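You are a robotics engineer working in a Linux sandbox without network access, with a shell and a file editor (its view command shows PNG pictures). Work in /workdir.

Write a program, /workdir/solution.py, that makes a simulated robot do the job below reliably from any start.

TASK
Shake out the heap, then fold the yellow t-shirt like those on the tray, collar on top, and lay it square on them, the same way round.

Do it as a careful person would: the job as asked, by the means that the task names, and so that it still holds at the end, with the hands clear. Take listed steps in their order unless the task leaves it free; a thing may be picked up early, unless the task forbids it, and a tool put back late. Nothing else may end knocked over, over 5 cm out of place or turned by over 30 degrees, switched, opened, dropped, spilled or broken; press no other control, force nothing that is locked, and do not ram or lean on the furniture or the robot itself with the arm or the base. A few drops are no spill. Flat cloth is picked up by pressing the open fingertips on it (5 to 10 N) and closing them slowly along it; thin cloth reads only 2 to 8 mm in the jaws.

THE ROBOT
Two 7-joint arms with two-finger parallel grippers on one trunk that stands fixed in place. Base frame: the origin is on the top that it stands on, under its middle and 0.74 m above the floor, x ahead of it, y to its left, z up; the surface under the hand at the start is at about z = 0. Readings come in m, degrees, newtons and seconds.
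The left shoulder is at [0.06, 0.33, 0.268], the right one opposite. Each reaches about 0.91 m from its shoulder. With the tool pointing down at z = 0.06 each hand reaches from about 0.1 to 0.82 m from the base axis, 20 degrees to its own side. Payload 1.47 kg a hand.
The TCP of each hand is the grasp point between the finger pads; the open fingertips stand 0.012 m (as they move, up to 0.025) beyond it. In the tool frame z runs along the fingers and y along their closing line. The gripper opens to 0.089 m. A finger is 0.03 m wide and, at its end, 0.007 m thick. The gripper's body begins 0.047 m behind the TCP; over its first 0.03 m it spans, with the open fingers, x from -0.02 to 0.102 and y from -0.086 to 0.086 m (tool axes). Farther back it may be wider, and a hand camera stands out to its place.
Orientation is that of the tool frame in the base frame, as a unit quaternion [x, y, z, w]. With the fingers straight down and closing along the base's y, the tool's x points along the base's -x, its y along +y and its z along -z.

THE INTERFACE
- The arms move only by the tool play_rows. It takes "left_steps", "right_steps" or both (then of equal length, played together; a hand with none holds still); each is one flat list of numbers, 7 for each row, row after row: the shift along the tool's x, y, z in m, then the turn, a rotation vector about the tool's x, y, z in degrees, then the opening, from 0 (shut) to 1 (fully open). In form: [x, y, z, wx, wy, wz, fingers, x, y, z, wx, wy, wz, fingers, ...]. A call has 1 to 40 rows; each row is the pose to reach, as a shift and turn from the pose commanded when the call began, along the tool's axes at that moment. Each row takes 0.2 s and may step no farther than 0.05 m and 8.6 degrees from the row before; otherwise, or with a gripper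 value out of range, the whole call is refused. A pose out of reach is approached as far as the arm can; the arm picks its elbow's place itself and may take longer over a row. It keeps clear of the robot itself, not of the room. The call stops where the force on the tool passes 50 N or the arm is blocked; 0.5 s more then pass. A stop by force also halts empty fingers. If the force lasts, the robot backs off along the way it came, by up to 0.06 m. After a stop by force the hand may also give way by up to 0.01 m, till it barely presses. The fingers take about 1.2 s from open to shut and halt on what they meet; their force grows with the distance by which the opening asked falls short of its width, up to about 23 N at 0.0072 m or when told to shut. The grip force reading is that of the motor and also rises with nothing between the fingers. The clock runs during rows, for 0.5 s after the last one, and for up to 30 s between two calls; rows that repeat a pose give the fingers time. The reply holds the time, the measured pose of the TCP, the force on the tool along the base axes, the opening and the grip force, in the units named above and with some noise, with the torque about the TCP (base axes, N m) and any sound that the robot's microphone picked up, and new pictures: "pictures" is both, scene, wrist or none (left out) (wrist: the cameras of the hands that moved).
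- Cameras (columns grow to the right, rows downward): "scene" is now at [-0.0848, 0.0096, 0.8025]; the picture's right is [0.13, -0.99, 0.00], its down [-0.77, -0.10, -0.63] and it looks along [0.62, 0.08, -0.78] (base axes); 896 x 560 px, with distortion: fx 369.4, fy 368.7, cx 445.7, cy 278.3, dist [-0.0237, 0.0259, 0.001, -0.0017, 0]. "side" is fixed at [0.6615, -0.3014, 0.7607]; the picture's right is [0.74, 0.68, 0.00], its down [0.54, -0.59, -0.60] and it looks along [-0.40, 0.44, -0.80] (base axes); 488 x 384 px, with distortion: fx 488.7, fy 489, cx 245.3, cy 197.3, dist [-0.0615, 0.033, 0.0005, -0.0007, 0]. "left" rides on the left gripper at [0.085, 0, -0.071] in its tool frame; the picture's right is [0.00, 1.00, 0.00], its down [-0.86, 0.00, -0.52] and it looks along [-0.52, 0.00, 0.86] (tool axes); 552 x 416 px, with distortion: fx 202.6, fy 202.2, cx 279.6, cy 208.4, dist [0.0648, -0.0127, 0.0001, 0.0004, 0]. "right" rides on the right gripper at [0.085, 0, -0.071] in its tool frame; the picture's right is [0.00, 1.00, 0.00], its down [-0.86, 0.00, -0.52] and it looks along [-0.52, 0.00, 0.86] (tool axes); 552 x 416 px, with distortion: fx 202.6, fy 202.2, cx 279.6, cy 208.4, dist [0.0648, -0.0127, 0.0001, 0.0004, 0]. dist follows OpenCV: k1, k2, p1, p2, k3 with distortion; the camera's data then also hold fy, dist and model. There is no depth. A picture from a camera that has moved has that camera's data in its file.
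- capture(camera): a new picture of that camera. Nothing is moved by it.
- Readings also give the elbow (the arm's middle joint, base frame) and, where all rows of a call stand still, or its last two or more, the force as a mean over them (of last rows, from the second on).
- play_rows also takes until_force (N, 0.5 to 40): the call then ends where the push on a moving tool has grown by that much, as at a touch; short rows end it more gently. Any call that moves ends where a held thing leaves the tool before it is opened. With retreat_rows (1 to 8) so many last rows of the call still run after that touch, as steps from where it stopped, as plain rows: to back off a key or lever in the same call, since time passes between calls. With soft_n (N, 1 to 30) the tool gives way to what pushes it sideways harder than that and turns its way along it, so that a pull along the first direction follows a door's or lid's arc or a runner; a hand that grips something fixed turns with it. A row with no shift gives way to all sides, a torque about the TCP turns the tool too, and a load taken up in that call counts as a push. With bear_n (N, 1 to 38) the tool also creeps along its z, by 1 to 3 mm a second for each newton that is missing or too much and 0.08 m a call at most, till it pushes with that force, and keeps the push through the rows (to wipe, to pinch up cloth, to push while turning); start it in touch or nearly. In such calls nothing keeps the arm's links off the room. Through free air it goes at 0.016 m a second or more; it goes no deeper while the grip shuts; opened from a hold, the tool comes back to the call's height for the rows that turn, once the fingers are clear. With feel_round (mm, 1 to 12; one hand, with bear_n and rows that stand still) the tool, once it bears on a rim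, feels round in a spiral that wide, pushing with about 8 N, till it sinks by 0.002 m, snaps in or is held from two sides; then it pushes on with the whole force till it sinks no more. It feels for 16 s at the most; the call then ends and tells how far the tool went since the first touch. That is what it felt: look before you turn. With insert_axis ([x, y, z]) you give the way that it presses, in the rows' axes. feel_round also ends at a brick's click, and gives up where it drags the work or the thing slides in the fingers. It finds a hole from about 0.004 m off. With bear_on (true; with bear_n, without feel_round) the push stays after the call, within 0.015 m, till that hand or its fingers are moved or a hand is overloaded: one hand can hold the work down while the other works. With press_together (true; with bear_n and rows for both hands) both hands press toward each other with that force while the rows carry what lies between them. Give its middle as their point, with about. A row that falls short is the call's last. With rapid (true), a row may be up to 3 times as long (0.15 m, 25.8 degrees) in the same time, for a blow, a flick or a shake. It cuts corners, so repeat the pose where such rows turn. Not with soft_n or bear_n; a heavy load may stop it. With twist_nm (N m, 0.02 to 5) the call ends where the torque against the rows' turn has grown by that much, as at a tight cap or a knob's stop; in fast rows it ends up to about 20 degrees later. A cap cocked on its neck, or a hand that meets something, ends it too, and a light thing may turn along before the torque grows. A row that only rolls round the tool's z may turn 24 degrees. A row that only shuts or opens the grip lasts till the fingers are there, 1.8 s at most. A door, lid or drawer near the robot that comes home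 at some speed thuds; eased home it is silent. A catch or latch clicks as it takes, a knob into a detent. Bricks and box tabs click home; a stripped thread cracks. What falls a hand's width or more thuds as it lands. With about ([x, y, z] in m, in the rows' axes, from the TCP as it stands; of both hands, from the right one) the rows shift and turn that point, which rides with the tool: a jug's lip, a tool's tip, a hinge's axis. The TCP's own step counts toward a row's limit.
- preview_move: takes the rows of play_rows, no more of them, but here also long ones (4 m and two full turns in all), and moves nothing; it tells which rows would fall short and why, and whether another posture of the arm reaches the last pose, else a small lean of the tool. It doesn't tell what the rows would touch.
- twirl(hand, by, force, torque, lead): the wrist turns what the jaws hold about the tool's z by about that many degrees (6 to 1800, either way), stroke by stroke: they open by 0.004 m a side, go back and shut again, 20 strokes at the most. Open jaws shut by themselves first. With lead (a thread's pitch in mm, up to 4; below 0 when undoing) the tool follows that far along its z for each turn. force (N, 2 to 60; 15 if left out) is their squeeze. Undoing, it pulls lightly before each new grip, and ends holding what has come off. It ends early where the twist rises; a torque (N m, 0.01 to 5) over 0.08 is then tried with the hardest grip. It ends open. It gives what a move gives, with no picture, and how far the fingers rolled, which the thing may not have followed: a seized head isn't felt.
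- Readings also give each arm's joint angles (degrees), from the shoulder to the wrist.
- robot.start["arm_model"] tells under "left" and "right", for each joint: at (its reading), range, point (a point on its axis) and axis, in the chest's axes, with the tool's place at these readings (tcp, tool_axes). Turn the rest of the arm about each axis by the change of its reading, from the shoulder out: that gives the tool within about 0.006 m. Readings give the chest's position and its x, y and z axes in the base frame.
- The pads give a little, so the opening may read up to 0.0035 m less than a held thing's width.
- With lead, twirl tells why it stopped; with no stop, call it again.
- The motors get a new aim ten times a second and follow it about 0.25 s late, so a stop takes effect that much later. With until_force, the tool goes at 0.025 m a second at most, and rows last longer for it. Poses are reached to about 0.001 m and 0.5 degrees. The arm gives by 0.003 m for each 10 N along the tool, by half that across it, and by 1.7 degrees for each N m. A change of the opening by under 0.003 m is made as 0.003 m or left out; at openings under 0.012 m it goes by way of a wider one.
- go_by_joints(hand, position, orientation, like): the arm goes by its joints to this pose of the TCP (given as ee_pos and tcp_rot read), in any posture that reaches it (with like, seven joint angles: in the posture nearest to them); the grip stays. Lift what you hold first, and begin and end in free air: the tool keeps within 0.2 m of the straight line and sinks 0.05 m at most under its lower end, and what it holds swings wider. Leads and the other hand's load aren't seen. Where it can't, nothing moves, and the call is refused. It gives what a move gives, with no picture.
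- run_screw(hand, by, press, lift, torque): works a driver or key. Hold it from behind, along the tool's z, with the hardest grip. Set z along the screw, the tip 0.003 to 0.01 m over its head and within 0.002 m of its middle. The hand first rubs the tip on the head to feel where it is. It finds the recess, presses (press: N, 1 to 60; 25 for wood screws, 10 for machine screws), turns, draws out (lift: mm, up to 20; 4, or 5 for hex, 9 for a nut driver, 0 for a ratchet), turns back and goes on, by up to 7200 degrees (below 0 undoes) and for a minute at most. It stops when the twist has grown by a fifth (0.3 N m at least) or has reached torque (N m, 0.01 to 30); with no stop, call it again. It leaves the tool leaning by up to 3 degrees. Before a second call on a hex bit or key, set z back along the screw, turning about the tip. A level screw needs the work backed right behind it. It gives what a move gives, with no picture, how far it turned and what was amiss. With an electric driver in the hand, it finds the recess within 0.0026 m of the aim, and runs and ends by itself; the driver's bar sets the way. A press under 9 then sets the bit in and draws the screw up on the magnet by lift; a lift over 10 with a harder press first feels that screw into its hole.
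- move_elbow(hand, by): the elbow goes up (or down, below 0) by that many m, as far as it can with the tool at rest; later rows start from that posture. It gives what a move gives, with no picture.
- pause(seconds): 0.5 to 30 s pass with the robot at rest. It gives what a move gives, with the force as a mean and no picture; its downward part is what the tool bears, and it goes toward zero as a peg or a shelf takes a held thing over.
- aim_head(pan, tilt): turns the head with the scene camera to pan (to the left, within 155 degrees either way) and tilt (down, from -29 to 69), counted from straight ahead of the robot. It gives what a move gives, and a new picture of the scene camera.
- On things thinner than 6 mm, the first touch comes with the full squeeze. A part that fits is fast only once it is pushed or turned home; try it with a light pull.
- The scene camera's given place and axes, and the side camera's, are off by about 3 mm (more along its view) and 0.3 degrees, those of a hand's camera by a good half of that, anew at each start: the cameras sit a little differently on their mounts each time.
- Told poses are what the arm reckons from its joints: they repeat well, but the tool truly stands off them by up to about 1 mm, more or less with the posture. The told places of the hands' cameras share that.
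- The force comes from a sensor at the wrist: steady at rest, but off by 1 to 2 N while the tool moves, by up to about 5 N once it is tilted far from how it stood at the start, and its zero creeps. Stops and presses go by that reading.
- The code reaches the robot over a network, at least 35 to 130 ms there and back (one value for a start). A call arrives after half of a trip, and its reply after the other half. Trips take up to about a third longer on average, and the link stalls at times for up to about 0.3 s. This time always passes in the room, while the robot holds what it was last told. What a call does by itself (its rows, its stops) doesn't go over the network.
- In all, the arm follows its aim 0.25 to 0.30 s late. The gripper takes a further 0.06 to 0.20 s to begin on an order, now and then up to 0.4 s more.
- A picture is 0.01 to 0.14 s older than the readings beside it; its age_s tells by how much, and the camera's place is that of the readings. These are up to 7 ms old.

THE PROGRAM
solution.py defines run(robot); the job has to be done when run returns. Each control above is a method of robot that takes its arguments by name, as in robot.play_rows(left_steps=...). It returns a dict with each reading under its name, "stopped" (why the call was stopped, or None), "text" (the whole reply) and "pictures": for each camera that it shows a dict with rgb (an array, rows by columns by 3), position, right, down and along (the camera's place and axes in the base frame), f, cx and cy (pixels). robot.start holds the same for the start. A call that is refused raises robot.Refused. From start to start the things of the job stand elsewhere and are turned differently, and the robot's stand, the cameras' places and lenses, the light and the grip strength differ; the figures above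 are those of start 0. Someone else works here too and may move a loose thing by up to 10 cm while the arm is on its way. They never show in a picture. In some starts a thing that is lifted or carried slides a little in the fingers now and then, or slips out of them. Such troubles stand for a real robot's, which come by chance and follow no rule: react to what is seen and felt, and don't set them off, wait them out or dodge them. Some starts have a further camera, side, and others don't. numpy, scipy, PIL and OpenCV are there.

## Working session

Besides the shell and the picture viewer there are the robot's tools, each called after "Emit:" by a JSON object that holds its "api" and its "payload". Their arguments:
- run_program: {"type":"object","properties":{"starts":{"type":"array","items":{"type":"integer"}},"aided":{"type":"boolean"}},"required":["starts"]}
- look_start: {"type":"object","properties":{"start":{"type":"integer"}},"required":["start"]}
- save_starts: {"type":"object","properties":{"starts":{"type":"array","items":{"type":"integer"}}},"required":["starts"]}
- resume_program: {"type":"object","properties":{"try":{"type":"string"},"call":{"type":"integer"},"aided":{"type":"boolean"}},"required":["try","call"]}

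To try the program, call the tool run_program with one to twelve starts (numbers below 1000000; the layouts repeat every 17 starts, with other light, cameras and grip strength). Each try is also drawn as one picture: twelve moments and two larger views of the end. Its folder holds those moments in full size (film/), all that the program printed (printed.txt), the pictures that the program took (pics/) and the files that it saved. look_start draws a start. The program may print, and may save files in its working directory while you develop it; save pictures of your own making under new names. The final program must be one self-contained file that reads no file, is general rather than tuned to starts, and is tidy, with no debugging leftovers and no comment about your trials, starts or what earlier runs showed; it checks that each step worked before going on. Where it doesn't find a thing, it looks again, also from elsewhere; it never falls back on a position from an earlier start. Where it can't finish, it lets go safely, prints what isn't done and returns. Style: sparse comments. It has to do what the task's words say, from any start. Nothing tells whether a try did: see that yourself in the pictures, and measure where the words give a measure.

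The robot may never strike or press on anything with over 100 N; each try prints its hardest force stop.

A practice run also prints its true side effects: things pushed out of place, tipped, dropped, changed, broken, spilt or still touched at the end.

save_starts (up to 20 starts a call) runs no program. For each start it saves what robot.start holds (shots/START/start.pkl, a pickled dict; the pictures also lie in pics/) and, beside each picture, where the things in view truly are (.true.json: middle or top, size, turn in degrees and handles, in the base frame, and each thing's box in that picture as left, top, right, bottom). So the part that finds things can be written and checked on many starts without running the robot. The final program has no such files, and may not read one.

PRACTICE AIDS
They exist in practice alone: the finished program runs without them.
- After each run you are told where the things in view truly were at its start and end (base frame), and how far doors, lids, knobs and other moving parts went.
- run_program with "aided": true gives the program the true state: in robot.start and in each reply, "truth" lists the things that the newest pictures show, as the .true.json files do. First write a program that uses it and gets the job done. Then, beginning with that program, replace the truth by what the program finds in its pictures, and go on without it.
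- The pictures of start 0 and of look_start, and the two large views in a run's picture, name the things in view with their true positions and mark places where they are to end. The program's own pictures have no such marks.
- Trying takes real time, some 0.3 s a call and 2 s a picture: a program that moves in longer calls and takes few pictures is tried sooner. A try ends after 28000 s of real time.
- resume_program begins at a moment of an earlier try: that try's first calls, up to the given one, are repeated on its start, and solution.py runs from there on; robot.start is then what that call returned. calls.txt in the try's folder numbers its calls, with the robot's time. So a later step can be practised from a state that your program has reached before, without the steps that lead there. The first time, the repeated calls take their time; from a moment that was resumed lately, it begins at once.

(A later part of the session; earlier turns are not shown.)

View /workdir/runs/030_start207/film.png

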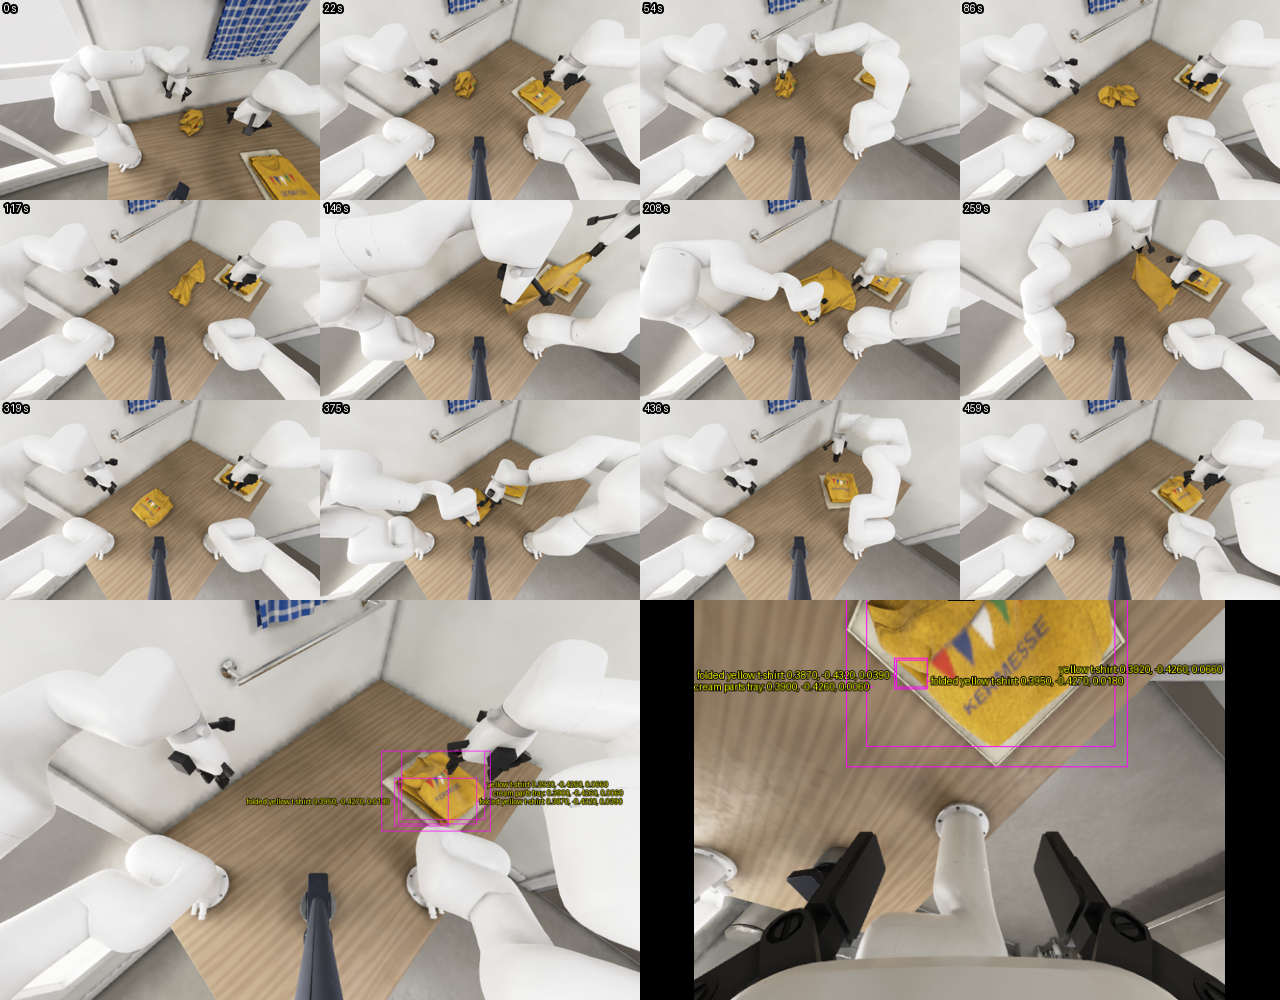

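```bash
cd /workdir && ls && wc -l src/* && cat ed.py build.py && cat src/a_base.py src/e_plan.py
```

```text
__pycache__
all.py
big.py
build.py
e1.py
e2.py
ed.py
exp.py
gaps.py
geo.py
kin.py
land.py
last.py
late.py
lib.py
m1.txt
m2.txt
mont.py
off.py
pick.py
pics
prog.py
queue.json
results.txt
room.py
runs
shots
show.py
solution.py
src
src_021
src_023
src_025
src_026
src_027
src_030
start0
summ.py
t1.py
t2.py
t3.py
t4.py
t5.py
t_arm.py
t_bad.py
t_col.py
t_ctl.py
t_decide.py
t_fit.py
t_ims.py
t_mock.py
t_waist.py
t_wall.py
tail.py
tail_pinch.py
top.py
view.py
widths.py
   73 src/a_base.py
  139 src/b_see.py
   68 src/c_arm.py
  145 src/d_room.py
  167 src/e_plan.py
  225 src/f_arms.py
  206 src/g_carry.py
  207 src/h_shirt.py
  587 src/i_job.py
 1817 total
def sub(f,a,b,cnt=1):
    s=open(f).read(); assert a in s,(f,a); open(f,'w').write(s.replace(a,b,cnt))
def cut(f,a,b,new):
    s=open(f).read(); i=s.index(a); j=s.index(b,i) if b else len(s); open(f,'w').write(s[:i]+new+s[j:])
A,B,C,D,E,F,G,H,J=['src/'+n+'.py' for n in 'a_base b_see c_arm d_room e_plan f_arms g_carry h_shirt i_job'.split()]
import glob,sys,re
def build(final=False,tail=None,skip=()):
    s=''.join(open(f).read() for f in sorted(glob.glob('/workdir/src/*.py')) if not any(k in f for k in skip))
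    if final:
        s=''.join(l for l in s.splitlines(True) if '# DEV' not in l); s=re.sub(r'\n{4,}','\n\n\n',s)
    if tail: s+='\n\n'+open(tail).read()
    return s
if __name__=='__main__':
    a=sys.argv[1:]
    open('/workdir/prog.py','w').write(build())
    if a: open('/workdir/solution.py','w').write(build(a[0]=='final',a[1] if len(a)>1 else None))
"""Shake out a t-shirt, fold it like those on the tray and lay it on them."""
import collections
import contextlib
import itertools

import cv2
import numpy as np
from scipy import ndimage, optimize
from scipy.spatial.transform import Rotation

HANDS = ("left", "right")
OTHER = {"left": "right", "right": "left"}
SIDE = {"left": 1, "right": -1}
UP = np.array([0.0, 0.0, 1.0])
INFEASIBLE = 200


class Setback(Exception):
    """A step did not work out; the shirt has to be looked at anew."""


class Missed(Setback):
    """The shirt was not taken up, so it still has the shape that it had."""


class Hopeless(Exception):
    """The job cannot be finished."""


def log(*a): open("log.txt", "a").write(" ".join(str(np.round(x, 3).tolist() if isinstance(x, (np.ndarray, float)) else x) for x in a) + "\n")  # DEV


def norm(v):
    return np.linalg.norm(v, axis=-1)


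def dot(a, b):
    return (a * b).sum(-1)


def unit(v):
    return v / np.maximum(norm(v), 1e-9)[..., None]


def heading(degrees):
    return np.stack([np.cos(np.radians(degrees)), np.sin(np.radians(degrees))], -1)


def bearing(v):
    return np.degrees(np.arctan2(v[..., 1], v[..., 0]))


def wrap(degrees):
    return (degrees + 180) % 360 - 180


def at(xy, z):
    xy = np.asarray(xy, float)[..., :2]
    return np.concatenate([xy, np.broadcast_to(z, xy.shape[:-1])[..., None]], -1)


def turned(points, degrees):
    c, s = heading(degrees)
    return np.asarray(points) @ np.array([[c, s], [-s, c]])


def short_of(value, limit):
    return np.maximum(limit - value, 0)


def segment_distance(points, a, b):
    t = np.clip(dot(points - a, b - a) / dot(b - a, b - a), 0, 1)
    return norm(points - a - t[..., None] * (b - a))


# ---------------------------------------------------------------- planning

# A pose is the fingertips' x, y, z, the bearing of the hand's camera and the lean of the fingers.
# A waypoint adds how far the planner may change that lean, along and across the camera's bearing.
FIXED, ON_TABLE, SLIGHT, MODEST, FREE = (0, 0), (25, 0), (13, 13), (25, 25), (37, 37)
COARSE, FINE = (0.09, 25), (0.04, 12)
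CORNER_SHIFT = 0.00045  # m per degree: a leaning finger pinches with its lower corner


def waypoints(tips, yaw, leeway, lean=(0, 0)):
    tips = np.atleast_2d(tips)
    way = np.zeros((len(tips), 8))
    way[:, :3], way[:, 3], way[:, 4:6], way[:, 6:] = tips, yaw, lean, leeway
    return way


def staying(pose, count=1):
    return np.tile(np.r_[pose[:6], FIXED], (count, 1))


def subdivided(ways, step, turn):
    """The hands' ways in equally many short steps, and where their original points went."""
    changes = [np.diff(way, axis=0) for way in ways.values()]
    counts = np.max([np.maximum(norm(d[:, :3]) / step, (np.abs(d[:, 3]) + norm(d[:, 4:6])) / turn)
                     for d in changes], axis=0)
    marks = np.r_[0, np.cumsum(np.maximum(np.ceil(counts), 1))].astype(int)
    steps = np.arange(marks[-1] + 1)
    return {hand: np.stack([np.interp(steps, marks, column) for column in way.T], -1)
            for hand, way in ways.items()}, marks


class Choices:
    """The leans that one hand may take at each of its waypoints, with their prices."""

    def __init__(self, room, hand, way, penalty):
        allowed = (np.abs(LEANS) <= way[:, None, 6:] + 1e-6).all(-1)
        point, lean = np.nonzero(allowed)
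        poses = way[point, :6]
        poses[:, 4:] += placed(LEANS, at(0 * way[:, :2], way[:, 3]))[point, lean]
        pinching = way[point, 6] > way[point, 7]
        poses[pinching, :2] += CORNER_SHIFT * poses[pinching, 4:]
        posture = room.posture(hand, poses)
        cost = price(room.arm_strain(hand, posture)) + (norm(LEANS[lean]) / np.where(pinching, 14, 45)) ** np.where(pinching, 3, 2)
        self.poses, self.links, self.cost = [], [], []
        for k in range(len(way)):
            here = np.flatnonzero(point == k)
            here = here[cost[here] < cost[here].min() + INFEASIBLE / 2]
            self.poses.append(poses[here])
            self.links.append(posture.links[here].astype(np.float32))
            self.cost.append(cost[here])
        self.cost[0] += penalty
        self.least = sum(c.min() for c in self.cost)

    def changes(self, k):
        swing = norm(self.poses[k - 1][:, None, 4:] - self.poses[k][:, 4:])
        return (swing / 35) ** 2 + 2 * (swing > 26)


def arm_gap(left, right):
    """Least distance between the arms for each pair of their postures."""
    radii = LINK_RADII + 0.03 * (np.arange(len(LINK_RADII)) < 5)
    reach = [norm(links - links[:1]).max(0) + radii for links in (left, right)]
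    a, b = np.nonzero(norm(left[0][:, None] - right[0]) - reach[0][:, None] - reach[1] < 0.04)
    if not len(a):
        return np.ones((len(left), len(right)))
    p, q = left[:, a].transpose(1, 0, 2), right[:, b].transpose(1, 0, 2)
    squares = dot(p, p)[:, :, None] + dot(q, q)[:, None] - 2 * p @ q.transpose(0, 2, 1)
    return (np.sqrt(np.abs(squares)) - (radii[a] + radii[b]).astype(np.float32)[:, None, None]).min(0)


def best_leans(left, right):
    """The cheapest poses of both hands along their ways, by dynamic programming."""
    total, trail = 0, []
    for k in range(len(left.cost)):
        if k:
            by_left = total[:, None, :] + left.changes(k)[:, :, None]
            by_right = by_left.min(0)[:, :, None] + right.changes(k)
            trail.append((by_left.argmin(0), by_right.argmin(1)))
            total = by_right.min(1)
        near = strain(arm_gap(left.links[k], right.links[k]), 0.035, 0.008)
        total = total + left.cost[k][:, None] + right.cost[k] + price(near)
    picks = [np.unravel_index(total.argmin(), total.shape)]
    for from_left, from_right in reversed(trail):
        i, j = picks[0]
        picks.insert(0, (from_left[i, from_right[i, j]], from_right[i, j]))
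    return total.min(), {hand: np.array([poses[pick[n]] for poses, pick in zip(choices.poses, picks)])
                         for n, (hand, choices) in enumerate(zip(HANDS, (left, right)))}


class Plan:
    """Poses for both hands; each may be rolled by any of the given angles, the first two preferred."""

    def __init__(self, room, ways, rolls=None, reluctance=3, spacing=COARSE):
        ways, self.marks = subdivided(ways, *spacing)
        options = [[Choices(room, hand, ways[hand] + np.eye(8)[3] * roll, reluctance * (n > 1))
                    for n, roll in enumerate((rolls or {}).get(hand, [0]))] for hand in HANDS]
        self.cost, self.poses = np.inf, None
        for left, right in sorted(itertools.product(*options), key=lambda pair: pair[0].least + pair[1].least):
            if left.least + right.least < min(self.cost, np.inf if self.poses is None else INFEASIBLE):
                cost, poses = best_leans(left, right)
                if cost < self.cost:
                    self.cost, self.poses = cost, poses
        self.feasible = self.cost < INFEASIBLE

    def pose(self, hand, key):
        return self.poses[hand][self.marks[key]]

    def leg(self, first, last, hands):
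        return {hand: self.poses[hand][self.marks[first] + 1:self.marks[last] + 1] for hand in hands}


def travel_way(room, hand, start, goal, height):
    """Eight waypoints through free air: up, across and down, never winding the wrist through its stop."""
    share = np.linspace(0, 1, 6)[:, None]
    ends = np.array([start[:3], goal[:3]])
    if np.allclose(start, goal):
        return staying(start, 8)
    if norm(ends[0, :2] - ends[1, :2]) > 0.04:
        ends[:, 2] = np.maximum(ends[:, 2], height)
    tips = ends[0] + share * (ends[1] - ends[0])
    base, azimuths = room.shoulders[hand][:2], room.azimuth(hand, ends)
    if abs(azimuths[1] - azimuths[0]) > 60:
        radii = norm(ends[:, :2] - base)
        tips[:, :2] = base + (radii[0] + share * np.diff(radii)) * heading(azimuths[0] + share[:, 0] * np.diff(azimuths))
        tips[1:-1, :2] -= short_of(room.depth - tips[1:-1, :2] @ room.normal, 0.16)[:, None] * room.normal
    rolls = wrap(np.array([start[3], goal[3]]) - azimuths)
    way = waypoints(np.vstack([start[:3], tips, goal[:3]]), 0, FREE)
    way[:, 3] = room.azimuth(hand, way) + rolls[0] + np.array([0, 0, 0.1, 0.37, 0.63, 0.9, 1, 1]) * np.diff(rolls)
    way[:2, 4:], way[-2:, 4:] = np.r_[start[4:6], FIXED], np.r_[goal[4:6], FIXED]
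    way[1, 6:] = way[-2, 6:] = SLIGHT
    return way


def plan_travel(room, starts, goals):
    """Both hands at once where that is easy, else one after the other; lower only if the rail is in the way."""
    plans = []
    for height in (0.15, 0.1):
        ways = {hand: travel_way(room, hand, starts[hand], goals.get(hand, starts[hand]), height) for hand in HANDS}
        plans.append(Plan(room, ways, spacing=FINE))
        for first in HANDS if len(goals) == 2 and plans[-1].cost > 3 else ():
            second = OTHER[first]
            plans.append(Plan(room, {first: np.vstack([ways[first], staying(ways[first][-1], 7)]),
                                     second: np.vstack([staying(ways[second][0], 7), ways[second]])}, spacing=FINE))
        if any(plan.feasible for plan in plans):
            break
    return min(plans, key=lambda plan: plan.cost)


def viewing_pose(room, rest, points):
    """The hand, and its pose, whose camera sees all these points from as straight above as it can."""
    centre = points.mean(0)
    poses = np.array([np.r_[centre[:2] + turned(shift, yaw), height, yaw, lean] for yaw, height, shift, lean in itertools.product(
        range(0, 360, 20), (0.27, 0.33, 0.39), 0.06 * np.mgrid[-1:3, -2:3].reshape(2, -1).T, LEANS[[0, 1, 3, 5, 7]])])
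    axes = tool_frames(poses[:, 3], poses[:, 4:])
    lens = poses[:, :3] + axes @ (LENS - TIP * UP)
    x, y, z = np.moveaxis((points - lens[:, None]) @ axes, -1, 0)
    cut_off = worst(strain(-x / z, 0.7, 0.85), strain(x / z, 0.12, 0.22), strain(np.abs(y) / (0.86 * z - 0.52 * x), 0.95, 1.2))
    quality = 6 * cut_off.max(-1) + (norm(lens[:, :2] - centre[:2]) / 0.2) ** 2 + 3 * poses[:, 2] + norm(poses[:, 4:]) / 40
    costs = []
    for hand in HANDS:
        posture, other = room.posture(hand, poses), room.posture(OTHER[hand], rest[OTHER[hand]][None])
        near = strain(arm_gap(posture.links, other.links)[:, 0], 0.06, 0.015)
        costs.append(quality + 2 * price(room.arm_strain(hand, posture)) + price(near) + strain(np.abs(posture.joints[:, 6]), 45, 135))
    which, k = np.unravel_index(np.argmin(costs), np.shape(costs))
    return HANDS[which], poses[k]
```

```bash
cd /workdir && cat src/c_arm.py src/f_arms.py
```

```text
# ---------------------------------------------------------------- arm model

UPPER_ARM, FOREARM = (0.293, 0.0525), (0.3425, 0.0775)
WRIST_BACK, WRIST_OUT = 0.247, 0.076
LINK_RADII = np.array([0.058, 0.056, 0.056, 0.058, 0.055, 0.052, 0.044, 0.044, 0.047, 0.047,
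                       0.046, 0.044, 0.044, 0.03, 0.03, 0.026, 0.028, 0.016])
HAND_LINKS, ROLLING_LINKS = slice(10, None), slice(13, 17)
TIP = 0.024
LENS = np.array([0.085, 0, -0.071])
LEANS = np.vstack([[0, 0]] + [size * heading(np.arange(n) * 360 / n) for size, n in ((12, 8), (24, 12), (36, 12))])


def tool_frames(yaw, lean):
    """Tool axes (columns) for a camera bearing and a level vector by which the fingers lean."""
    lean = np.asarray(lean, float)
    yaw = np.broadcast_to(yaw, lean.shape[:-1])
    x = at(heading(yaw), 0)
    upright = np.stack([x, np.cross(-UP, x), np.broadcast_to(-UP, x.shape)], -1)
    tip = Rotation.from_rotvec(np.cross(-UP, at(lean, 0)).reshape(-1, 3), degrees=True)
    return tip.as_matrix().reshape(upright.shape) @ upright


class Posture:
    """Elbow-up postures of one arm for any number of tool poses."""

    def __init__(self, hand, shoulder, tcp, axes):
        x, y, z = axes[..., 0], axes[..., 1], axes[..., 2]
        upper, fore = np.hypot(*UPPER_ARM), np.hypot(*FOREARM)
        upper_kink, fore_kink = np.arctan2(*UPPER_ARM[::-1]), np.arctan2(*FOREARM[::-1])
        back = tcp - WRIST_BACK * z
        forearm = unit(at(tcp - shoulder, 0))
        for _ in range(6):
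            out = unit(forearm - dot(forearm, z)[..., None] * z)
            wrist = back - WRIST_OUT * out
            reach = wrist - shoulder
            ahead = unit(at(reach, 0))
            span = np.clip(norm(reach), 0.08, upper + fore - 1e-3)
            inner = np.arccos((upper ** 2 + fore ** 2 - span ** 2) / (2 * upper * fore))
            pitch = np.arctan2(norm(reach[..., :2]), reach[..., 2]) - np.arccos(
                (upper ** 2 + span ** 2 - fore ** 2) / (2 * upper * span))

            def along(angle):
                return np.sin(angle)[..., None] * ahead + np.cos(angle)[..., None] * UP

            fore_pitch = pitch + np.pi - inner + fore_kink
            forearm = along(fore_pitch)
        elbow = shoulder + upper * along(pitch)
        across = np.cross(UP, ahead)
        hinge = np.cross(out, z)
        mirror = -SIDE[hand]
        self.joints = np.stack([
            mirror * bearing(ahead), np.degrees(pitch - upper_kink), 0 * pitch,
            np.degrees(fore_pitch - pitch + upper_kink),
            mirror * np.degrees(np.arctan2(dot(np.cross(across, hinge), forearm), dot(across, hinge))),
            np.degrees(np.arccos(np.clip(dot(forearm, z), -1, 1))),
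            mirror * np.degrees(np.arctan2(dot(np.cross(out, x), z), dot(out, x)))], -1)
        self.spare = upper + fore - norm(reach)
        self.radius = np.where(dot(ahead, tcp - shoulder) > 0, 1, -1) * norm(reach[..., :2])
        outward = SIDE[hand] * across
        self.links = np.stack([
            shoulder - 0.065 * outward, shoulder + 0.13 * along(pitch - upper_kink) - 0.025 * outward,
            shoulder + 0.22 * along(pitch - upper_kink), elbow, elbow + 0.065 * outward,
            wrist - 0.28 * forearm + 0.03 * outward, wrist - 0.19 * forearm, wrist - 0.11 * forearm,
            wrist - 0.04 * forearm - 0.035 * SIDE[hand] * hinge, wrist,
            back, tcp - 0.185 * z, tcp - 0.125 * z, tcp - 0.07 * z + 0.03 * y, tcp - 0.07 * z - 0.03 * y,
            tcp + 0.09 * x - 0.08 * z, tcp - 0.05 * x - 0.125 * z, tcp], -2)


# ---------------------------------------------------------------- moving

class Arms:
    """Plays planned poses on the robot and checks that they are reached."""

    def __init__(self, robot, room):
        self.robot, self.room, self.reading = robot, room, robot.start
        self.opening = {hand: 1.0 for hand in HANDS}
        self.rest = {hand: self.resting_pose(hand) for hand in HANDS}

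    def resting_pose(self, hand):
        """Drawn in above the table, as far out of the head's view as the walls allow."""
        azimuths = SIDE[hand] * np.arange(10, -60, -5)
        tips = at(self.room.shoulders[hand][:2] + 0.21 * heading(azimuths), 0.28)
        poses = waypoints(tips, azimuths, FIXED)[:, :6]
        cost = price(self.room.arm_strain(hand, self.room.posture(hand, poses))) + 0.02 * np.arange(len(poses))
        return poses[cost.argmin()]

    def frame(self, hand):
        return np.array(self.reading[hand + "_ee_pos"], float), Rotation.from_quat(self.reading[hand + "_tcp_rot"])

    def pose(self, hand):
        tcp, rotation = self.frame(hand)
        x, _, z = rotation.as_matrix().T
        lean = unit(z[:2]) * np.degrees(np.arccos(np.clip(-z[2], -1, 1)))
        along = tool_frames(0, lean).T @ x
        return np.r_[tcp + TIP * z, -bearing(along), lean]

    def poses(self):
        return {hand: self.pose(hand) for hand in HANDS}

    def holds(self, hand):
        return self.reading[hand + "_gripper_width"] > 0.0012

    def check_hold(self, hands):
        if not all(self.holds(hand) for hand in hands):
            raise Setback("the cloth is not in the fingers")

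    def play(self, poses, step=0.045, linger=0, **options):
        """Goes through these poses; tells whether something stopped the hands."""
        ways = {}
        for hand, way in poses.items():
            way = np.vstack([self.pose(hand), np.atleast_2d(way)[:, :6]])
            way[0, 3] = way[1, 3] + wrap(way[0, 3] - way[1, 3])
            ways[hand] = way
        ways, _ = subdivided(ways, step, 8)
        ways = {hand: np.vstack([way[1:]] + [way[-1:]] * linger) for hand, way in ways.items()}
        for first in range(0, len(next(iter(ways.values()))), 40):
            part = {hand: way[first:first + 40] for hand, way in ways.items()}
            self.call(self.robot.play_rows, **{hand + "_steps": self.rows(hand, way) for hand, way in part.items()},
                      **options)
            if "until_force" in options and self.reading["stopped"]:
                return True
            for hand, way in part.items():
                miss = self.pose(hand) - way[-1]
                if "bear_n" not in options and (norm(miss[:3]) > 0.025 or abs(wrap(miss[3])) + norm(miss[4:]) > 15):
                    log("short", hand, miss, self.reading["text"][:600])  # DEV
                    raise Setback(f"the {hand} hand did not get where it should")
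        return False

    def rows(self, hand, way):
        tcp, rotation = self.frame(hand)
        axes = tool_frames(way[:, 3], way[:, 4:])
        shifts = rotation.inv().apply(way[:, :3] - TIP * axes[..., 2] - tcp)
        turns = (rotation.inv() * Rotation.from_matrix(axes)).as_rotvec(degrees=True)
        return np.c_[shifts, turns, np.broadcast_to(self.opening[hand], len(way))].ravel().tolist()

    def call(self, control, **arguments):
        try:
            self.reading = control(**arguments)
        except self.robot.Refused as refusal:
            raise Setback(f"a move was refused ({refusal})")
        for h in HANDS:  # DEV
            if h + "_steps" in arguments or arguments.get("hand") == h:  # DEV
                log("   ", h[0], self.reading["t"], np.round(self.pose(h)[:3], 3), self.pose(h)[3:].round().astype(int), "F", self.reading[h + "_force"], "w", "%.4f" % self.reading[h + "_gripper_width"], [round(v) for v in self.reading[h + "_joint angles"]], (self.reading["stopped"] or "")[:90])  # DEV

    def still_rows(self, openings, **options):
        steps = [value for opening in openings for value in [0.0] * 6 + [float(opening)]]
        self.call(self.robot.play_rows, **{hand + "_steps": steps for hand in options.pop("hands")}, **options)

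    def set_opening(self, hands, opening):
        self.opening.update({hand: opening for hand in hands})
        self.still_rows([opening], hands=hands)

    def pinch(self, hands):
        """Presses the open fingertips on the cloth and closes them slowly along it."""
        opening = self.opening[hands[0]]
        self.opening.update({hand: 0.0 for hand in hands})
        self.still_rows([opening] * 3 + [opening / 2, 0], hands=hands, bear_n=7)

    def drift(self, hand):
        return np.abs(self.room.posture(hand, self.pose(hand)).joints - self.reading[hand + "_joint angles"]).max()

    def settle(self, hand, tolerance=14):
        """Brings the arm back to its elbow-up posture, from which it drifts as it moves."""
        pose, joints = self.pose(hand), np.abs(self.reading[hand + "_joint angles"])
        if self.drift(hand) > tolerance and (joints[2] < 80 or joints[1] < 25):
            with contextlib.suppress(Setback):
                self.by_joints(hand, pose)
        if self.drift(hand) > 80:
            # A shoulder that has turned over is unwound with the upper arm upright, where the hand swings least.
            azimuth = -40 * SIDE[hand]
            upright = np.r_[self.room.shoulders[hand][:2] + 0.4 * heading(azimuth), 0.22, azimuth, 0, 0]
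            if self.glide({hand: upright}, only_if_clear=True):
                self.by_joints(hand, upright)
                self.glide({hand: pose})
            self.by_joints(hand, pose)

    def by_joints(self, hand, pose):
        axes = tool_frames(pose[3], pose[4:])
        self.call(self.robot.go_by_joints, hand=hand, position=(pose[:3] - TIP * axes[:, 2]).tolist(),
                  orientation=Rotation.from_matrix(axes).as_quat().tolist(), like=self.room.posture(hand, pose).joints.tolist())

    def glide(self, goals, only_if_clear=False, retries=2):
        plan = plan_travel(self.room, self.poses(), goals)
        log("  travel", round(plan.cost, 1))  # DEV
        try:
            if plan.feasible or not only_if_clear:
                self.play({hand: plan.poses[hand][1:] for hand in goals})
        except Setback:
            if self.reading["stopped"] or not retries:
                raise
            return self.glide(goals, only_if_clear, retries - 1)
        return plan.feasible

    def travel(self, goals, opening=None):
        if opening is not None:
            self.opening.update({hand: opening for hand in goals})
        for hand in goals:
            if self.pose(hand)[2] > 0.06:
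                self.settle(hand, 24)
        self.glide(goals)
        for hand in goals:
            self.settle(hand)

    def approach(self, goals, opening):
        """Travels only by a way that is clear, if need be from the resting poses."""
        self.make_way(goals)
        for _ in range(2):
            if plan_travel(self.room, self.poses(), goals).feasible:
                with contextlib.suppress(Setback):
                    return self.travel(goals, opening)
                break
            self.park()
        raise Missed("the hands found no clear way")

    def resting(self, hand):
        return norm(self.pose(hand)[:3] - self.rest[hand][:3]) < 0.02

    def park(self, hands=HANDS):
        goals = {hand: self.rest[hand] for hand in hands if not self.resting(hand)}
        if goals:
            self.travel(goals)

    def make_way(self, hands):
        if not all(hand in hands or self.resting(hand) for hand in HANDS):
            self.park()

    def draw_in(self):
        """From any posture: first away from the walls, then into the resting posture."""
        for hand in HANDS:
            pose, rest = self.pose(hand), self.rest[hand]
            try:
                self.play({hand: np.r_[rest[:2] + 0.03 * heading(rest[3] - SIDE[hand] * 45), rest[2:3], pose[3:]]})
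            except Setback:
                pass
            self.by_joints(hand, rest)

    def set_down(self, hand):
        """Lays what one hand holds on a free part of the table."""
        spots = places_on_table(self.room)[::24]
        tight = self.room.crowding(placed(patch(-0.15, 0.15, 0.15), spots)).mean(-1)
        spot = spots[(4 * tight + sum(self.room.effort(h, at(spots, 0.1)) for h in HANDS)).argmin()]
        pose = np.r_[spot[:2], 0.4, self.room.azimuth(hand, spot), 0, 0]
        plan = Plan(self.room, {hand: waypoints([pose[:3], at(spot, 0.08)], pose[3], FREE),
                                OTHER[hand]: staying(self.pose(OTHER[hand]), 2)})
        self.travel({hand: plan.pose(hand, 0)})
        self.play(plan.leg(0, 1, [hand]))

    def withdraw(self):
        """Sets down whatever the hands hold and parks them."""
        carrier = next((hand for hand in HANDS if self.opening[hand] == 0 and self.holds(hand)), None)
        try:
            if carrier:
                self.set_opening([OTHER[carrier]], 0.6)
                self.park([OTHER[carrier]])
                self.set_down(carrier)
        except Setback:
            pass
        try:
            self.set_opening(HANDS, 0.6)
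            self.park()
        except Setback:
            self.draw_in()

    def shake(self, hands):
        """Briskly where the arms have room to overshoot, else gently."""
        strokes = {hand: np.array([raised(self.pose(hand), -0.12), self.pose(hand)]) for hand in hands}
        gap = min(self.room.clearance(hand, self.room.posture(hand, np.linspace(*stroke, 4)).links).min()
                  for hand, stroke in strokes.items())
        log("  shake gap", float(gap))  # DEV
        if gap > 0.012:
            options = {"step": 0.14, "rapid": True} if gap > 0.03 else {}
            self.play({hand: np.tile(stroke, (3 if options else 1, 1)) for hand, stroke in strokes.items()}, linger=3, **options)

    def stretch(self, widest):
        """Draws the hands apart till the cloth between them is taut; gives their distance."""
        def apart(gap):
            poses = self.poses()
            line = poses["left"][:3] - poses["right"][:3]
            return {hand: pose + np.r_[SIDE[hand] * unit(line) * (gap - norm(line)) / 2, 0, 0, 0]
                    for hand, pose in poses.items()}

        if self.gap() < widest and self.play(apart(widest), step=0.02, until_force=2.5):
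            self.play(apart(self.gap() - 0.01))
        return self.gap()

    def gap(self):
        return norm(self.pose("left")[:3] - self.pose("right")[:3])


def raised(pose, height):
    return pose + np.eye(6)[2] * height
```

```bash
cd /workdir && cat src/d_room.py src/g_carry.py
```

```text
# ---------------------------------------------------------------- room

RAIL_DEPTH, RAIL_BOTTOM = 0.085, 0.375
HEAD_POST = np.array([[0, 0, 0], [-0.085, 0, 0.8]])
TRAY_HALF = np.array([0.15, 0.1225])
MAP_ORIGIN = np.array([-0.3, -0.9, 0])


def strain(value, comfortable, limit):
    """0 while the value is comfortable, 1 at its limit."""
    return np.maximum((value - comfortable) / (limit - comfortable), 0)


def worst(*strains):
    return np.max(np.broadcast_arrays(*strains), axis=0)


def price(strains):
    return strains ** 2 + INFEASIBLE * (strains > 1)


def local(points, places):
    """Table points in the frame of one or many places (x, y, bearing)."""
    places = places[..., None, :] if places.ndim > 1 else places
    shifts = points[..., :2] - places[..., :2]
    return np.stack([dot(shifts, heading(places[..., 2] + turn)) for turn in (0, 90)], -1)


def placed(points, places):
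    """Points given in the frame of one or many places, on the table."""
    ahead = heading(places[..., None, 2])
    points = np.asarray(points, float)
    return places[..., None, :2] + points[..., :1] * ahead + points[..., 1:2] * ahead[..., ::-1] * [-1, 1]


def carried(place, before, after):
    """Where a place goes as the frame that it lies in moves."""
    return np.r_[placed([local(place, before)], after)[0], place[2] + after[2] - before[2]]


def is_near(place, other, distance, turn):
    return norm(place[:2] - other[:2]) < distance and abs(wrap(place[2] - other[2])) < turn


def patch(back, front, half_width):
    """Points that cover a rectangle."""
    along = np.linspace(back, front, int((front - back) / 0.05) + 2)
    across = np.linspace(-half_width, half_width, int(half_width / 0.025) + 2)
    return np.array(list(itertools.product(along, across)))


TRAY_CORNERS = TRAY_HALF * np.array(list(itertools.product((-1, 1), repeat=2)))
TRAY_AREA = patch(-TRAY_HALF[0], *TRAY_HALF)
TRAY_EDGE = TRAY_AREA[np.isclose(np.abs(TRAY_AREA), TRAY_HALF).any(1)]


def box_distance(points, place, half):
    over = np.abs(local(points, place)) - half
    return norm(np.maximum(over, 0)) + np.minimum(over.max(-1), 0)


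class Room:
    """The walls, the robot's own fixed parts and the tray."""

    def __init__(self, shoulders, facing, depth):
        self.shoulders, self.facing, self.depth = shoulders, facing, depth
        self.normal, self.rightward = heading(facing), heading(facing - 90)
        self.left_end = shoulders["left"][:2] @ self.rightward - 0.08
        self.right_end, self.front = 0.8, depth - 0.7
        self.tray = None
        self.tables = {}
        self.blind_spots = None

    def azimuth(self, hand, points):
        return bearing(points[..., :2] - self.shoulders[hand][:2])

    def crowding(self, points, tray=True):
        """Strain of table points that something is to lie on."""
        sideways = points @ self.rightward
        gaps = [self.depth - points @ self.normal, self.right_end - sideways, sideways - self.left_end + 0.02,
                norm(points - [0.015, 0]) - 0.07, points @ self.normal - self.front]
        gaps += [norm(points - shoulder[:2]) - 0.075 for shoulder in self.shoulders.values()]
        if tray and self.tray is not None:
            gaps.append(box_distance(points, self.tray, TRAY_HALF) - 0.01)
        return strain(np.min(gaps, axis=0), 0.03, 0)

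    def note_blind_spots(self, eye, poses):
        """Maps what the arms in these poses hide from the head."""
        balls = [([0.045, 0, 0.09], 0.04)]
        for hand, shoulder in self.shoulders.items():
            balls += zip(self.posture(hand, poses[hand]).links, LINK_RADII + 0.01)
            balls += [(shoulder * [1, 1, share], 0.07) for share in (0.3, 0.7, 1)]
        points = at(MAP_ORIGIN[:2] + 0.02 * np.moveaxis(np.indices((56, 72)), 0, -1), 0)
        gaps = [segment_distance(np.array(centre), eye, points) - radius for centre, radius in balls]
        self.blind_spots = 1.0 * (np.min(gaps, axis=0) < 0)

    def hidden(self, points):
        index = np.moveaxis((points - MAP_ORIGIN[:2]) / 0.02, -1, 0)
        return ndimage.map_coordinates(self.blind_spots, index, order=1, mode="nearest")

    def posture(self, hand, poses):
        axes = tool_frames(poses[..., 3], poses[..., 4:])
        return Posture(hand, self.shoulders[hand], poses[..., :3] - TIP * axes[..., 2], axes)

    def clearance(self, hand, links, any_roll=False):
        to_wall = self.depth - links[..., :2] @ self.normal
        gaps = np.min([
            to_wall, np.hypot(np.maximum(to_wall - RAIL_DEPTH, 0), short_of(links[..., 2], RAIL_BOTTOM)),
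            self.right_end - links[..., :2] @ self.rightward, segment_distance(links, *HEAD_POST) - 0.05,
            norm(links - [0.045, 0, 0.09]) - 0.045], axis=0)
        grip = links[..., HAND_LINKS, :]
        own = [segment_distance(grip, at(s, 0), s) - (0.08 if name == hand else 0.12) for name, s in self.shoulders.items()]
        own += [norm(grip - links[..., k:k + 1, :]) - LINK_RADII[k] for k in range(3)]
        gaps[..., HAND_LINKS] = np.minimum(gaps[..., HAND_LINKS], np.min(own, axis=0))
        gaps -= LINK_RADII
        if any_roll:
            gaps[..., ROLLING_LINKS] = 1
        return gaps.min(-1)

    def arm_strain(self, hand, posture, any_roll=False):
        joints = posture.joints
        return worst(
            strain(self.clearance(hand, posture.links, any_roll), 0.04, 0.012), strain(posture.spare, 0.04, 0.012),
            strain(posture.radius, 0.12, 0.05), strain(np.abs(joints[..., 0]), 140, 165),
            strain(joints[..., 1], -80, -105), strain(joints[..., 3], 160, 175),
            strain(np.abs(joints[..., 4]), 70, 120), strain(joints[..., 5], 28, 12),
            0 if any_roll else strain(np.abs(joints[..., 6]), 120, 150))

    def effort(self, hand, tips):
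        """A quick estimate of what it costs a hand to be at these points."""
        cell = np.array([0.04, 0.04, 0.15])
        if hand not in self.tables:
            grid = MAP_ORIGIN + cell * np.moveaxis(np.indices((28, 36, 5)), 0, -1)
            best = np.full(grid.shape[:-1], 4.0)
            near = norm(grid - self.shoulders[hand]) < 0.9
            poses = np.zeros((near.sum(), len(LEANS), 6))
            poses[..., :3], poses[..., 4:] = grid[near][:, None], LEANS
            cost = self.arm_strain(hand, self.posture(hand, poses), True) ** 2 + (norm(LEANS) / 45) ** 2
            cost += (grid[near][:, None, 2] == 0) * (0.4 * (norm(LEANS) > 13) + 4 * (norm(LEANS) > 25))
            best[near] = np.minimum(cost.min(-1), 4)
            self.tables[hand] = best + strain(norm((grid - self.shoulders[OTHER[hand]])[..., :2]), 0.33, 0.15) ** 2
        index = np.moveaxis((tips - MAP_ORIGIN) / cell, -1, 0)
        return ndimage.map_coordinates(self.tables[hand], index, order=1, mode="nearest")


# ---------------------------------------------------------------- carrying cloth

HOVER, PINCH, HANG = 0, 1, 7


def crossing(left, right):
    """Price of two hands standing behind each other, or on each other's side."""
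    return price(strain(unit(left - right)[..., 1], 0.6, -0.35))


def pair_effort(room, points):
    """What it costs to pinch these pairs of table points, with whichever hand suits each."""
    return np.min([room.effort("left", at(points[..., k, :], 0)) + room.effort("right", at(points[..., 1 - k, :], 0))
                   + crossing(points[..., k, :], points[..., 1 - k, :]) for k in (0, 1)], axis=0)


def places_on_table(room):
    deep, wide, angle = np.meshgrid(room.depth - np.arange(0.03, 0.7, 0.02), np.arange(room.left_end, room.right_end, 0.04),
                                    room.facing + np.arange(-180, 180, 15), indexing="ij")
    centres = deep.reshape(-1, 1) * room.normal + wide.reshape(-1, 1) * room.rightward
    return at(centres, angle.ravel())[room.crowding(centres, tray=False) < 1]


def pinching_way(point, height, yaw=0):
    return np.vstack([waypoints(at(point, height + 0.07), yaw, MODEST), waypoints(at(point, height), yaw, ON_TABLE)])


class Carry:
    """Pinching the cloth at one or two points, letting it hang, and laying it down at a place.

    The profile lists distances ahead of that place and heights; ahead is the bearing, on the cloth
    as it lies now, that is to point the way the hands move as they lay it.
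    """

    def __init__(self, points, closings, ahead, profile, footprint, gap=None, height=0.008, rise=0.6, leeway=FREE,
                 on_tray=False, pace=0.045, leaves_flap=False, opening=0.42, reluctance=3):
        self.points, self.closings, self.ahead = np.atleast_2d(points), closings, ahead
        self.profile, self.footprint = np.array(profile, float), footprint
        self.height, self.rise, self.leeway, self.on_tray, self.pace = height, rise, leeway, on_tray, pace
        self.leaves_flap, self.opening, self.reluctance = leaves_flap, opening, reluctance
        self.span = norm(self.points[0] - self.points[-1])
        self.gap = self.span if gap is None else gap
        self.start = np.r_[self.points.mean(0), ahead]
        self.sides = np.sign(local(self.points, self.start)[:, 1]) * (len(self.points) - 1)
        self.assignments = [HANDS, HANDS[::-1]] if len(self.points) == 2 else [(hand,) for hand in HANDS]

    def laying_tips(self, n, places, gap):
        across = np.full(len(self.profile), self.sides[n] * gap / 2)
        return at(placed(np.c_[self.profile[:, 0], across], places), self.profile[:, 1])

    def laying_way(self, n, place, gap):
        tips = self.laying_tips(n, place, gap)
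        way = waypoints(np.vstack([tips, tips[-1] + 0.07 * UP]), 0, self.leeway)
        way[-2:, 6:] = np.minimum(self.leeway, MODEST)
        return way

    def with_yaw(self, room, hand, way, yaw, turns):
        """Two hands turn with the cloth between them; a single one just keeps its wrist still."""
        if len(self.points) == 1:
            turns = room.azimuth(hand, way) - room.azimuth(hand, way[0])
        way[:, 3] = yaw + turns
        return way

    def plan(self, room, rest, hands, place):
        share = np.linspace(0, 1, HANG - PINCH)
        turns = wrap(place[2] - self.ahead) * np.clip((share - self.rise / 2) / (1 - self.rise / 2), 0, 1)
        hang = placed([[self.profile[0, 0], 0]], place)[0]
        middles = at(self.start[:2] + share[:, None] * (hang - self.start[:2]), self.ahead + turns)
        heights = np.interp(share, [0, self.rise], [self.height + 0.09, self.profile[0, 1]])
        lifted = placed(np.outer(self.sides, [0, min(self.span, self.gap) / 2]), middles)
        to_wall = room.depth - (lifted @ room.normal).max(-1)
        lifted -= (short_of(to_wall, 0.125) * np.interp(share, [0, 0.2, 0.8, 1], [0.4, 1, 1, 0]))[:, None, None] * room.normal
        ways = {}
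        for n, hand in enumerate(hands):
            way = np.vstack([pinching_way(self.points[n], self.height), waypoints(at(lifted[:, n], heights), 0, self.leeway),
                             self.laying_way(n, place, self.gap)])
            ways[hand] = self.with_yaw(room, hand, way, 90, np.r_[0, 0, turns, [turns[-1]] * (len(self.profile) + 1)])
        rolls = {hand: np.add.outer(self.closings[n], [0, 180]).ravel() for n, hand in enumerate(hands)}
        return Plan(room, {hand: ways.get(hand, staying(rest[hand], len(way))) for hand in HANDS}, rolls, self.reluctance)

    def plan_laying(self, room, poses, hands, place):
        gap = min(norm(poses[hands[0]][:3] - poses[hands[-1]][:3]), self.gap + 0.01)
        ways = {hand: staying(pose, len(self.profile) + 2) for hand, pose in poses.items()}
        for n, hand in enumerate(hands):
            ways[hand][1:] = self.laying_way(n, place, gap)
            self.with_yaw(room, hand, ways[hand], poses[hand][3], 0)
        return Plan(room, ways)

    def estimates(self, room, hands, places):
        tips = {hand: self.laying_tips(n, places, self.gap) for n, hand in enumerate(hands)}
        cost = sum(room.effort(hand, tips[hand]).max(-1) + room.effort(hand, at(self.points[n:n + 1], 0))
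                   for n, hand in enumerate(hands))
        if len(hands) == 2:
            cost += crossing(tips["left"][:, -1], tips["right"][:, -1]) + (wrap(places[:, 2] - self.ahead) / 100) ** 2
            cost += crossing(*(self.points[hands.index(hand)] for hand in HANDS))
        return cost + 0.5 * norm(places[:, :2] - self.start[:2])

    def choose(self, room, rest, places, extra=0, follow_up=None, tries=24):
        """The hands, the place and the plan that suit best, or None."""
        extra = extra + np.zeros(len(places))
        kept = (extra < 4) & (np.abs(wrap(places[:, 2] - self.ahead)) < (110 if len(self.points) == 2 else 181))
        places, extra = places[kept], extra[kept]
        if not len(places):
            return None
        costs = np.array([self.estimates(room, hands, places) + extra for hands in self.assignments])
        kept = costs.min(0) < costs.min() + 8
        places, costs = places[kept], costs[:, kept]
        covered = placed(self.footprint, places)
        costs += price(room.crowding(covered, not self.on_tray).max(-1)) + 25 * room.hidden(covered).mean(-1)
        found = []
        for _ in range(tries):
            which, k = np.unravel_index(costs.argmin(), costs.shape)
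            if costs[which, k] >= INFEASIBLE or len(found) == 3:
                break
            hands, place = self.assignments[which], places[k]
            plan = self.plan(room, rest, hands, place)
            later = INFEASIBLE if not plan.feasible else follow_up(place) if follow_up else 0
            if later < INFEASIBLE:
                found.append(Choice((plan.cost + later) / len(plan.poses["left"]) + costs[which, k], self, hands, place, plan))
            likeness = np.exp(-(norm(places[:, :2] - place[:2]) / 0.06) ** 2 - (wrap(places[:, 2] - place[2]) / 20) ** 2)
            costs[which] += 0.8 * likeness + 0.05 * (later >= INFEASIBLE)
            costs[which, k] = INFEASIBLE
        return cheapest(found)


Choice = collections.namedtuple("Choice", "cost carry hands place plan")


def cheapest(choices):
    return min(filter(None, choices), key=lambda choice: choice.cost, default=None)


# ---------------------------------------------------------------- the tray by its rim

RIM, RIM_LEAN, RIM_HEIGHT, RIM_OPENING = 0.1468, 18, 0.0065, 0.165
RIM_APPROACH = np.array([(0.04, 0.105), (0.001, 0.016)])  # outward and up, so that the inner finger passes the pile
FRICTION_RADIUS = 0.105


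def rim_way(trays, end):
    """A hand on the rim at one end of the tray, leaning away from the pile."""
    tips = at(placed([[end * RIM, 0]], trays)[:, 0], RIM_HEIGHT)
    return waypoints(tips, trays[:, 2] + 90, FIXED, -end * RIM_LEAN * heading(trays[:, 2]))


def rim_approach(grip, slant=1):
    way = np.tile(grip, (len(RIM_APPROACH), 1))
    way[:, :3] += at(-slant * RIM_APPROACH[:, :1] * unit(grip[4:6]), RIM_APPROACH[:, 1])
    return way


def tray_paths(start, goal):
    """Straight and bowed ways from one place to another, and their prices."""
    share = np.linspace(0, 1, 9)[:, None]
    shift = np.r_[goal[:2] - start[:2], wrap(goal[2] - start[2])]
    bow, skew, twist = np.array(list(itertools.product(np.linspace(-0.45, 0.45, 13), (0, -0.6, 0.6), range(-45, 46, 15)))).T
    aside = bow[:, None, None] * (1 + skew[:, None, None] * (2 * share - 1)) * turned(shift[:2], 90)
    return (start + share * shift + 4 * share * (1 - share) * at(aside, twist[:, None]),
            0.6 * np.abs(bow) + 0.05 * np.abs(skew) + np.abs(twist) / 300)


def prying(paths, end):
    """Price of the torque with which the tray's friction pries the jaws apart."""
    shifts, spins = np.diff(paths[..., :2], axis=-2), FRICTION_RADIUS * np.radians(np.diff(paths[..., 2]))
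    torques = FRICTION_RADIUS * spins - end * RIM * dot(shifts, heading(paths[..., 1:, 2] + 90))
    return 2.5 * ((torques / np.hypot(FRICTION_RADIUS, RIM) / (np.hypot(norm(shifts), spins) + 1e-6)) ** 4).mean(-1)


Haul = collections.namedtuple("Haul", "cost hand end path plan")


def haul_along(room, rest, path):
    hauls = []
    for hand, end in itertools.product(HANDS, (1, -1)):
        way = rim_way(path, end)
        way = np.vstack([rim_approach(way[0]), way, rim_approach(way[-1])[::-1]])
        way[[0, -1], 6:] = MODEST
        if room.effort(hand, way[:, :3]).max() < 3.9:
            plan = Plan(room, {hand: way, OTHER[hand]: staying(rest[OTHER[hand]], len(way))}, {hand: [0, 180]})
            if plan.feasible:
                hauls.append(Haul(plan.cost / len(way) + prying(path, end), hand, end, path, plan))
    return cheapest(hauls)


def plan_haul(room, rest, start, goal, keep_clear=None, tightest=0.8):
    """How to slide the tray past everything else to a goal, or to where the grip is changed; else None."""
    paths, costs = tray_paths(start, goal)
    tight = room.crowding(placed(TRAY_EDGE, paths), tray=False).max(-1)
    if keep_clear is not None:
        tight = np.maximum(tight, strain(box_distance(keep_clear, paths, TRAY_HALF).min(-1), 0.04, 0.012))
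    costs += (tight ** 2).mean(-1)
    guess = costs + np.min([room.effort(hand, at(placed([[end * RIM, 0]], paths)[..., 0, :], 0)).mean(-1) + prying(paths, end)
                            for hand, end in itertools.product(HANDS, (1, -1))], axis=0)
    passable = np.flatnonzero(tight.max(-1) <= max(tightest, tight[0, 0] + 0.2, tight[0, -1] + 0.2))
    tried = {*passable[np.argsort(guess[passable])[:9:3]], *passable[np.argsort(costs[passable])[:9:4]]}
    for split in (None, 4, 2, 6):
        hauls = []
        for k in tried:
            legs = [haul_along(room, rest, leg) for leg in ([paths[k, :split + 1], paths[k, split:]] if split else [paths[k]])]
            if all(legs):
                hauls.append(legs[0]._replace(cost=costs[k] + sum(leg.cost for leg in legs) + 0.5 * bool(split)))
        if hauls:
            return cheapest(hauls)
    return None
```

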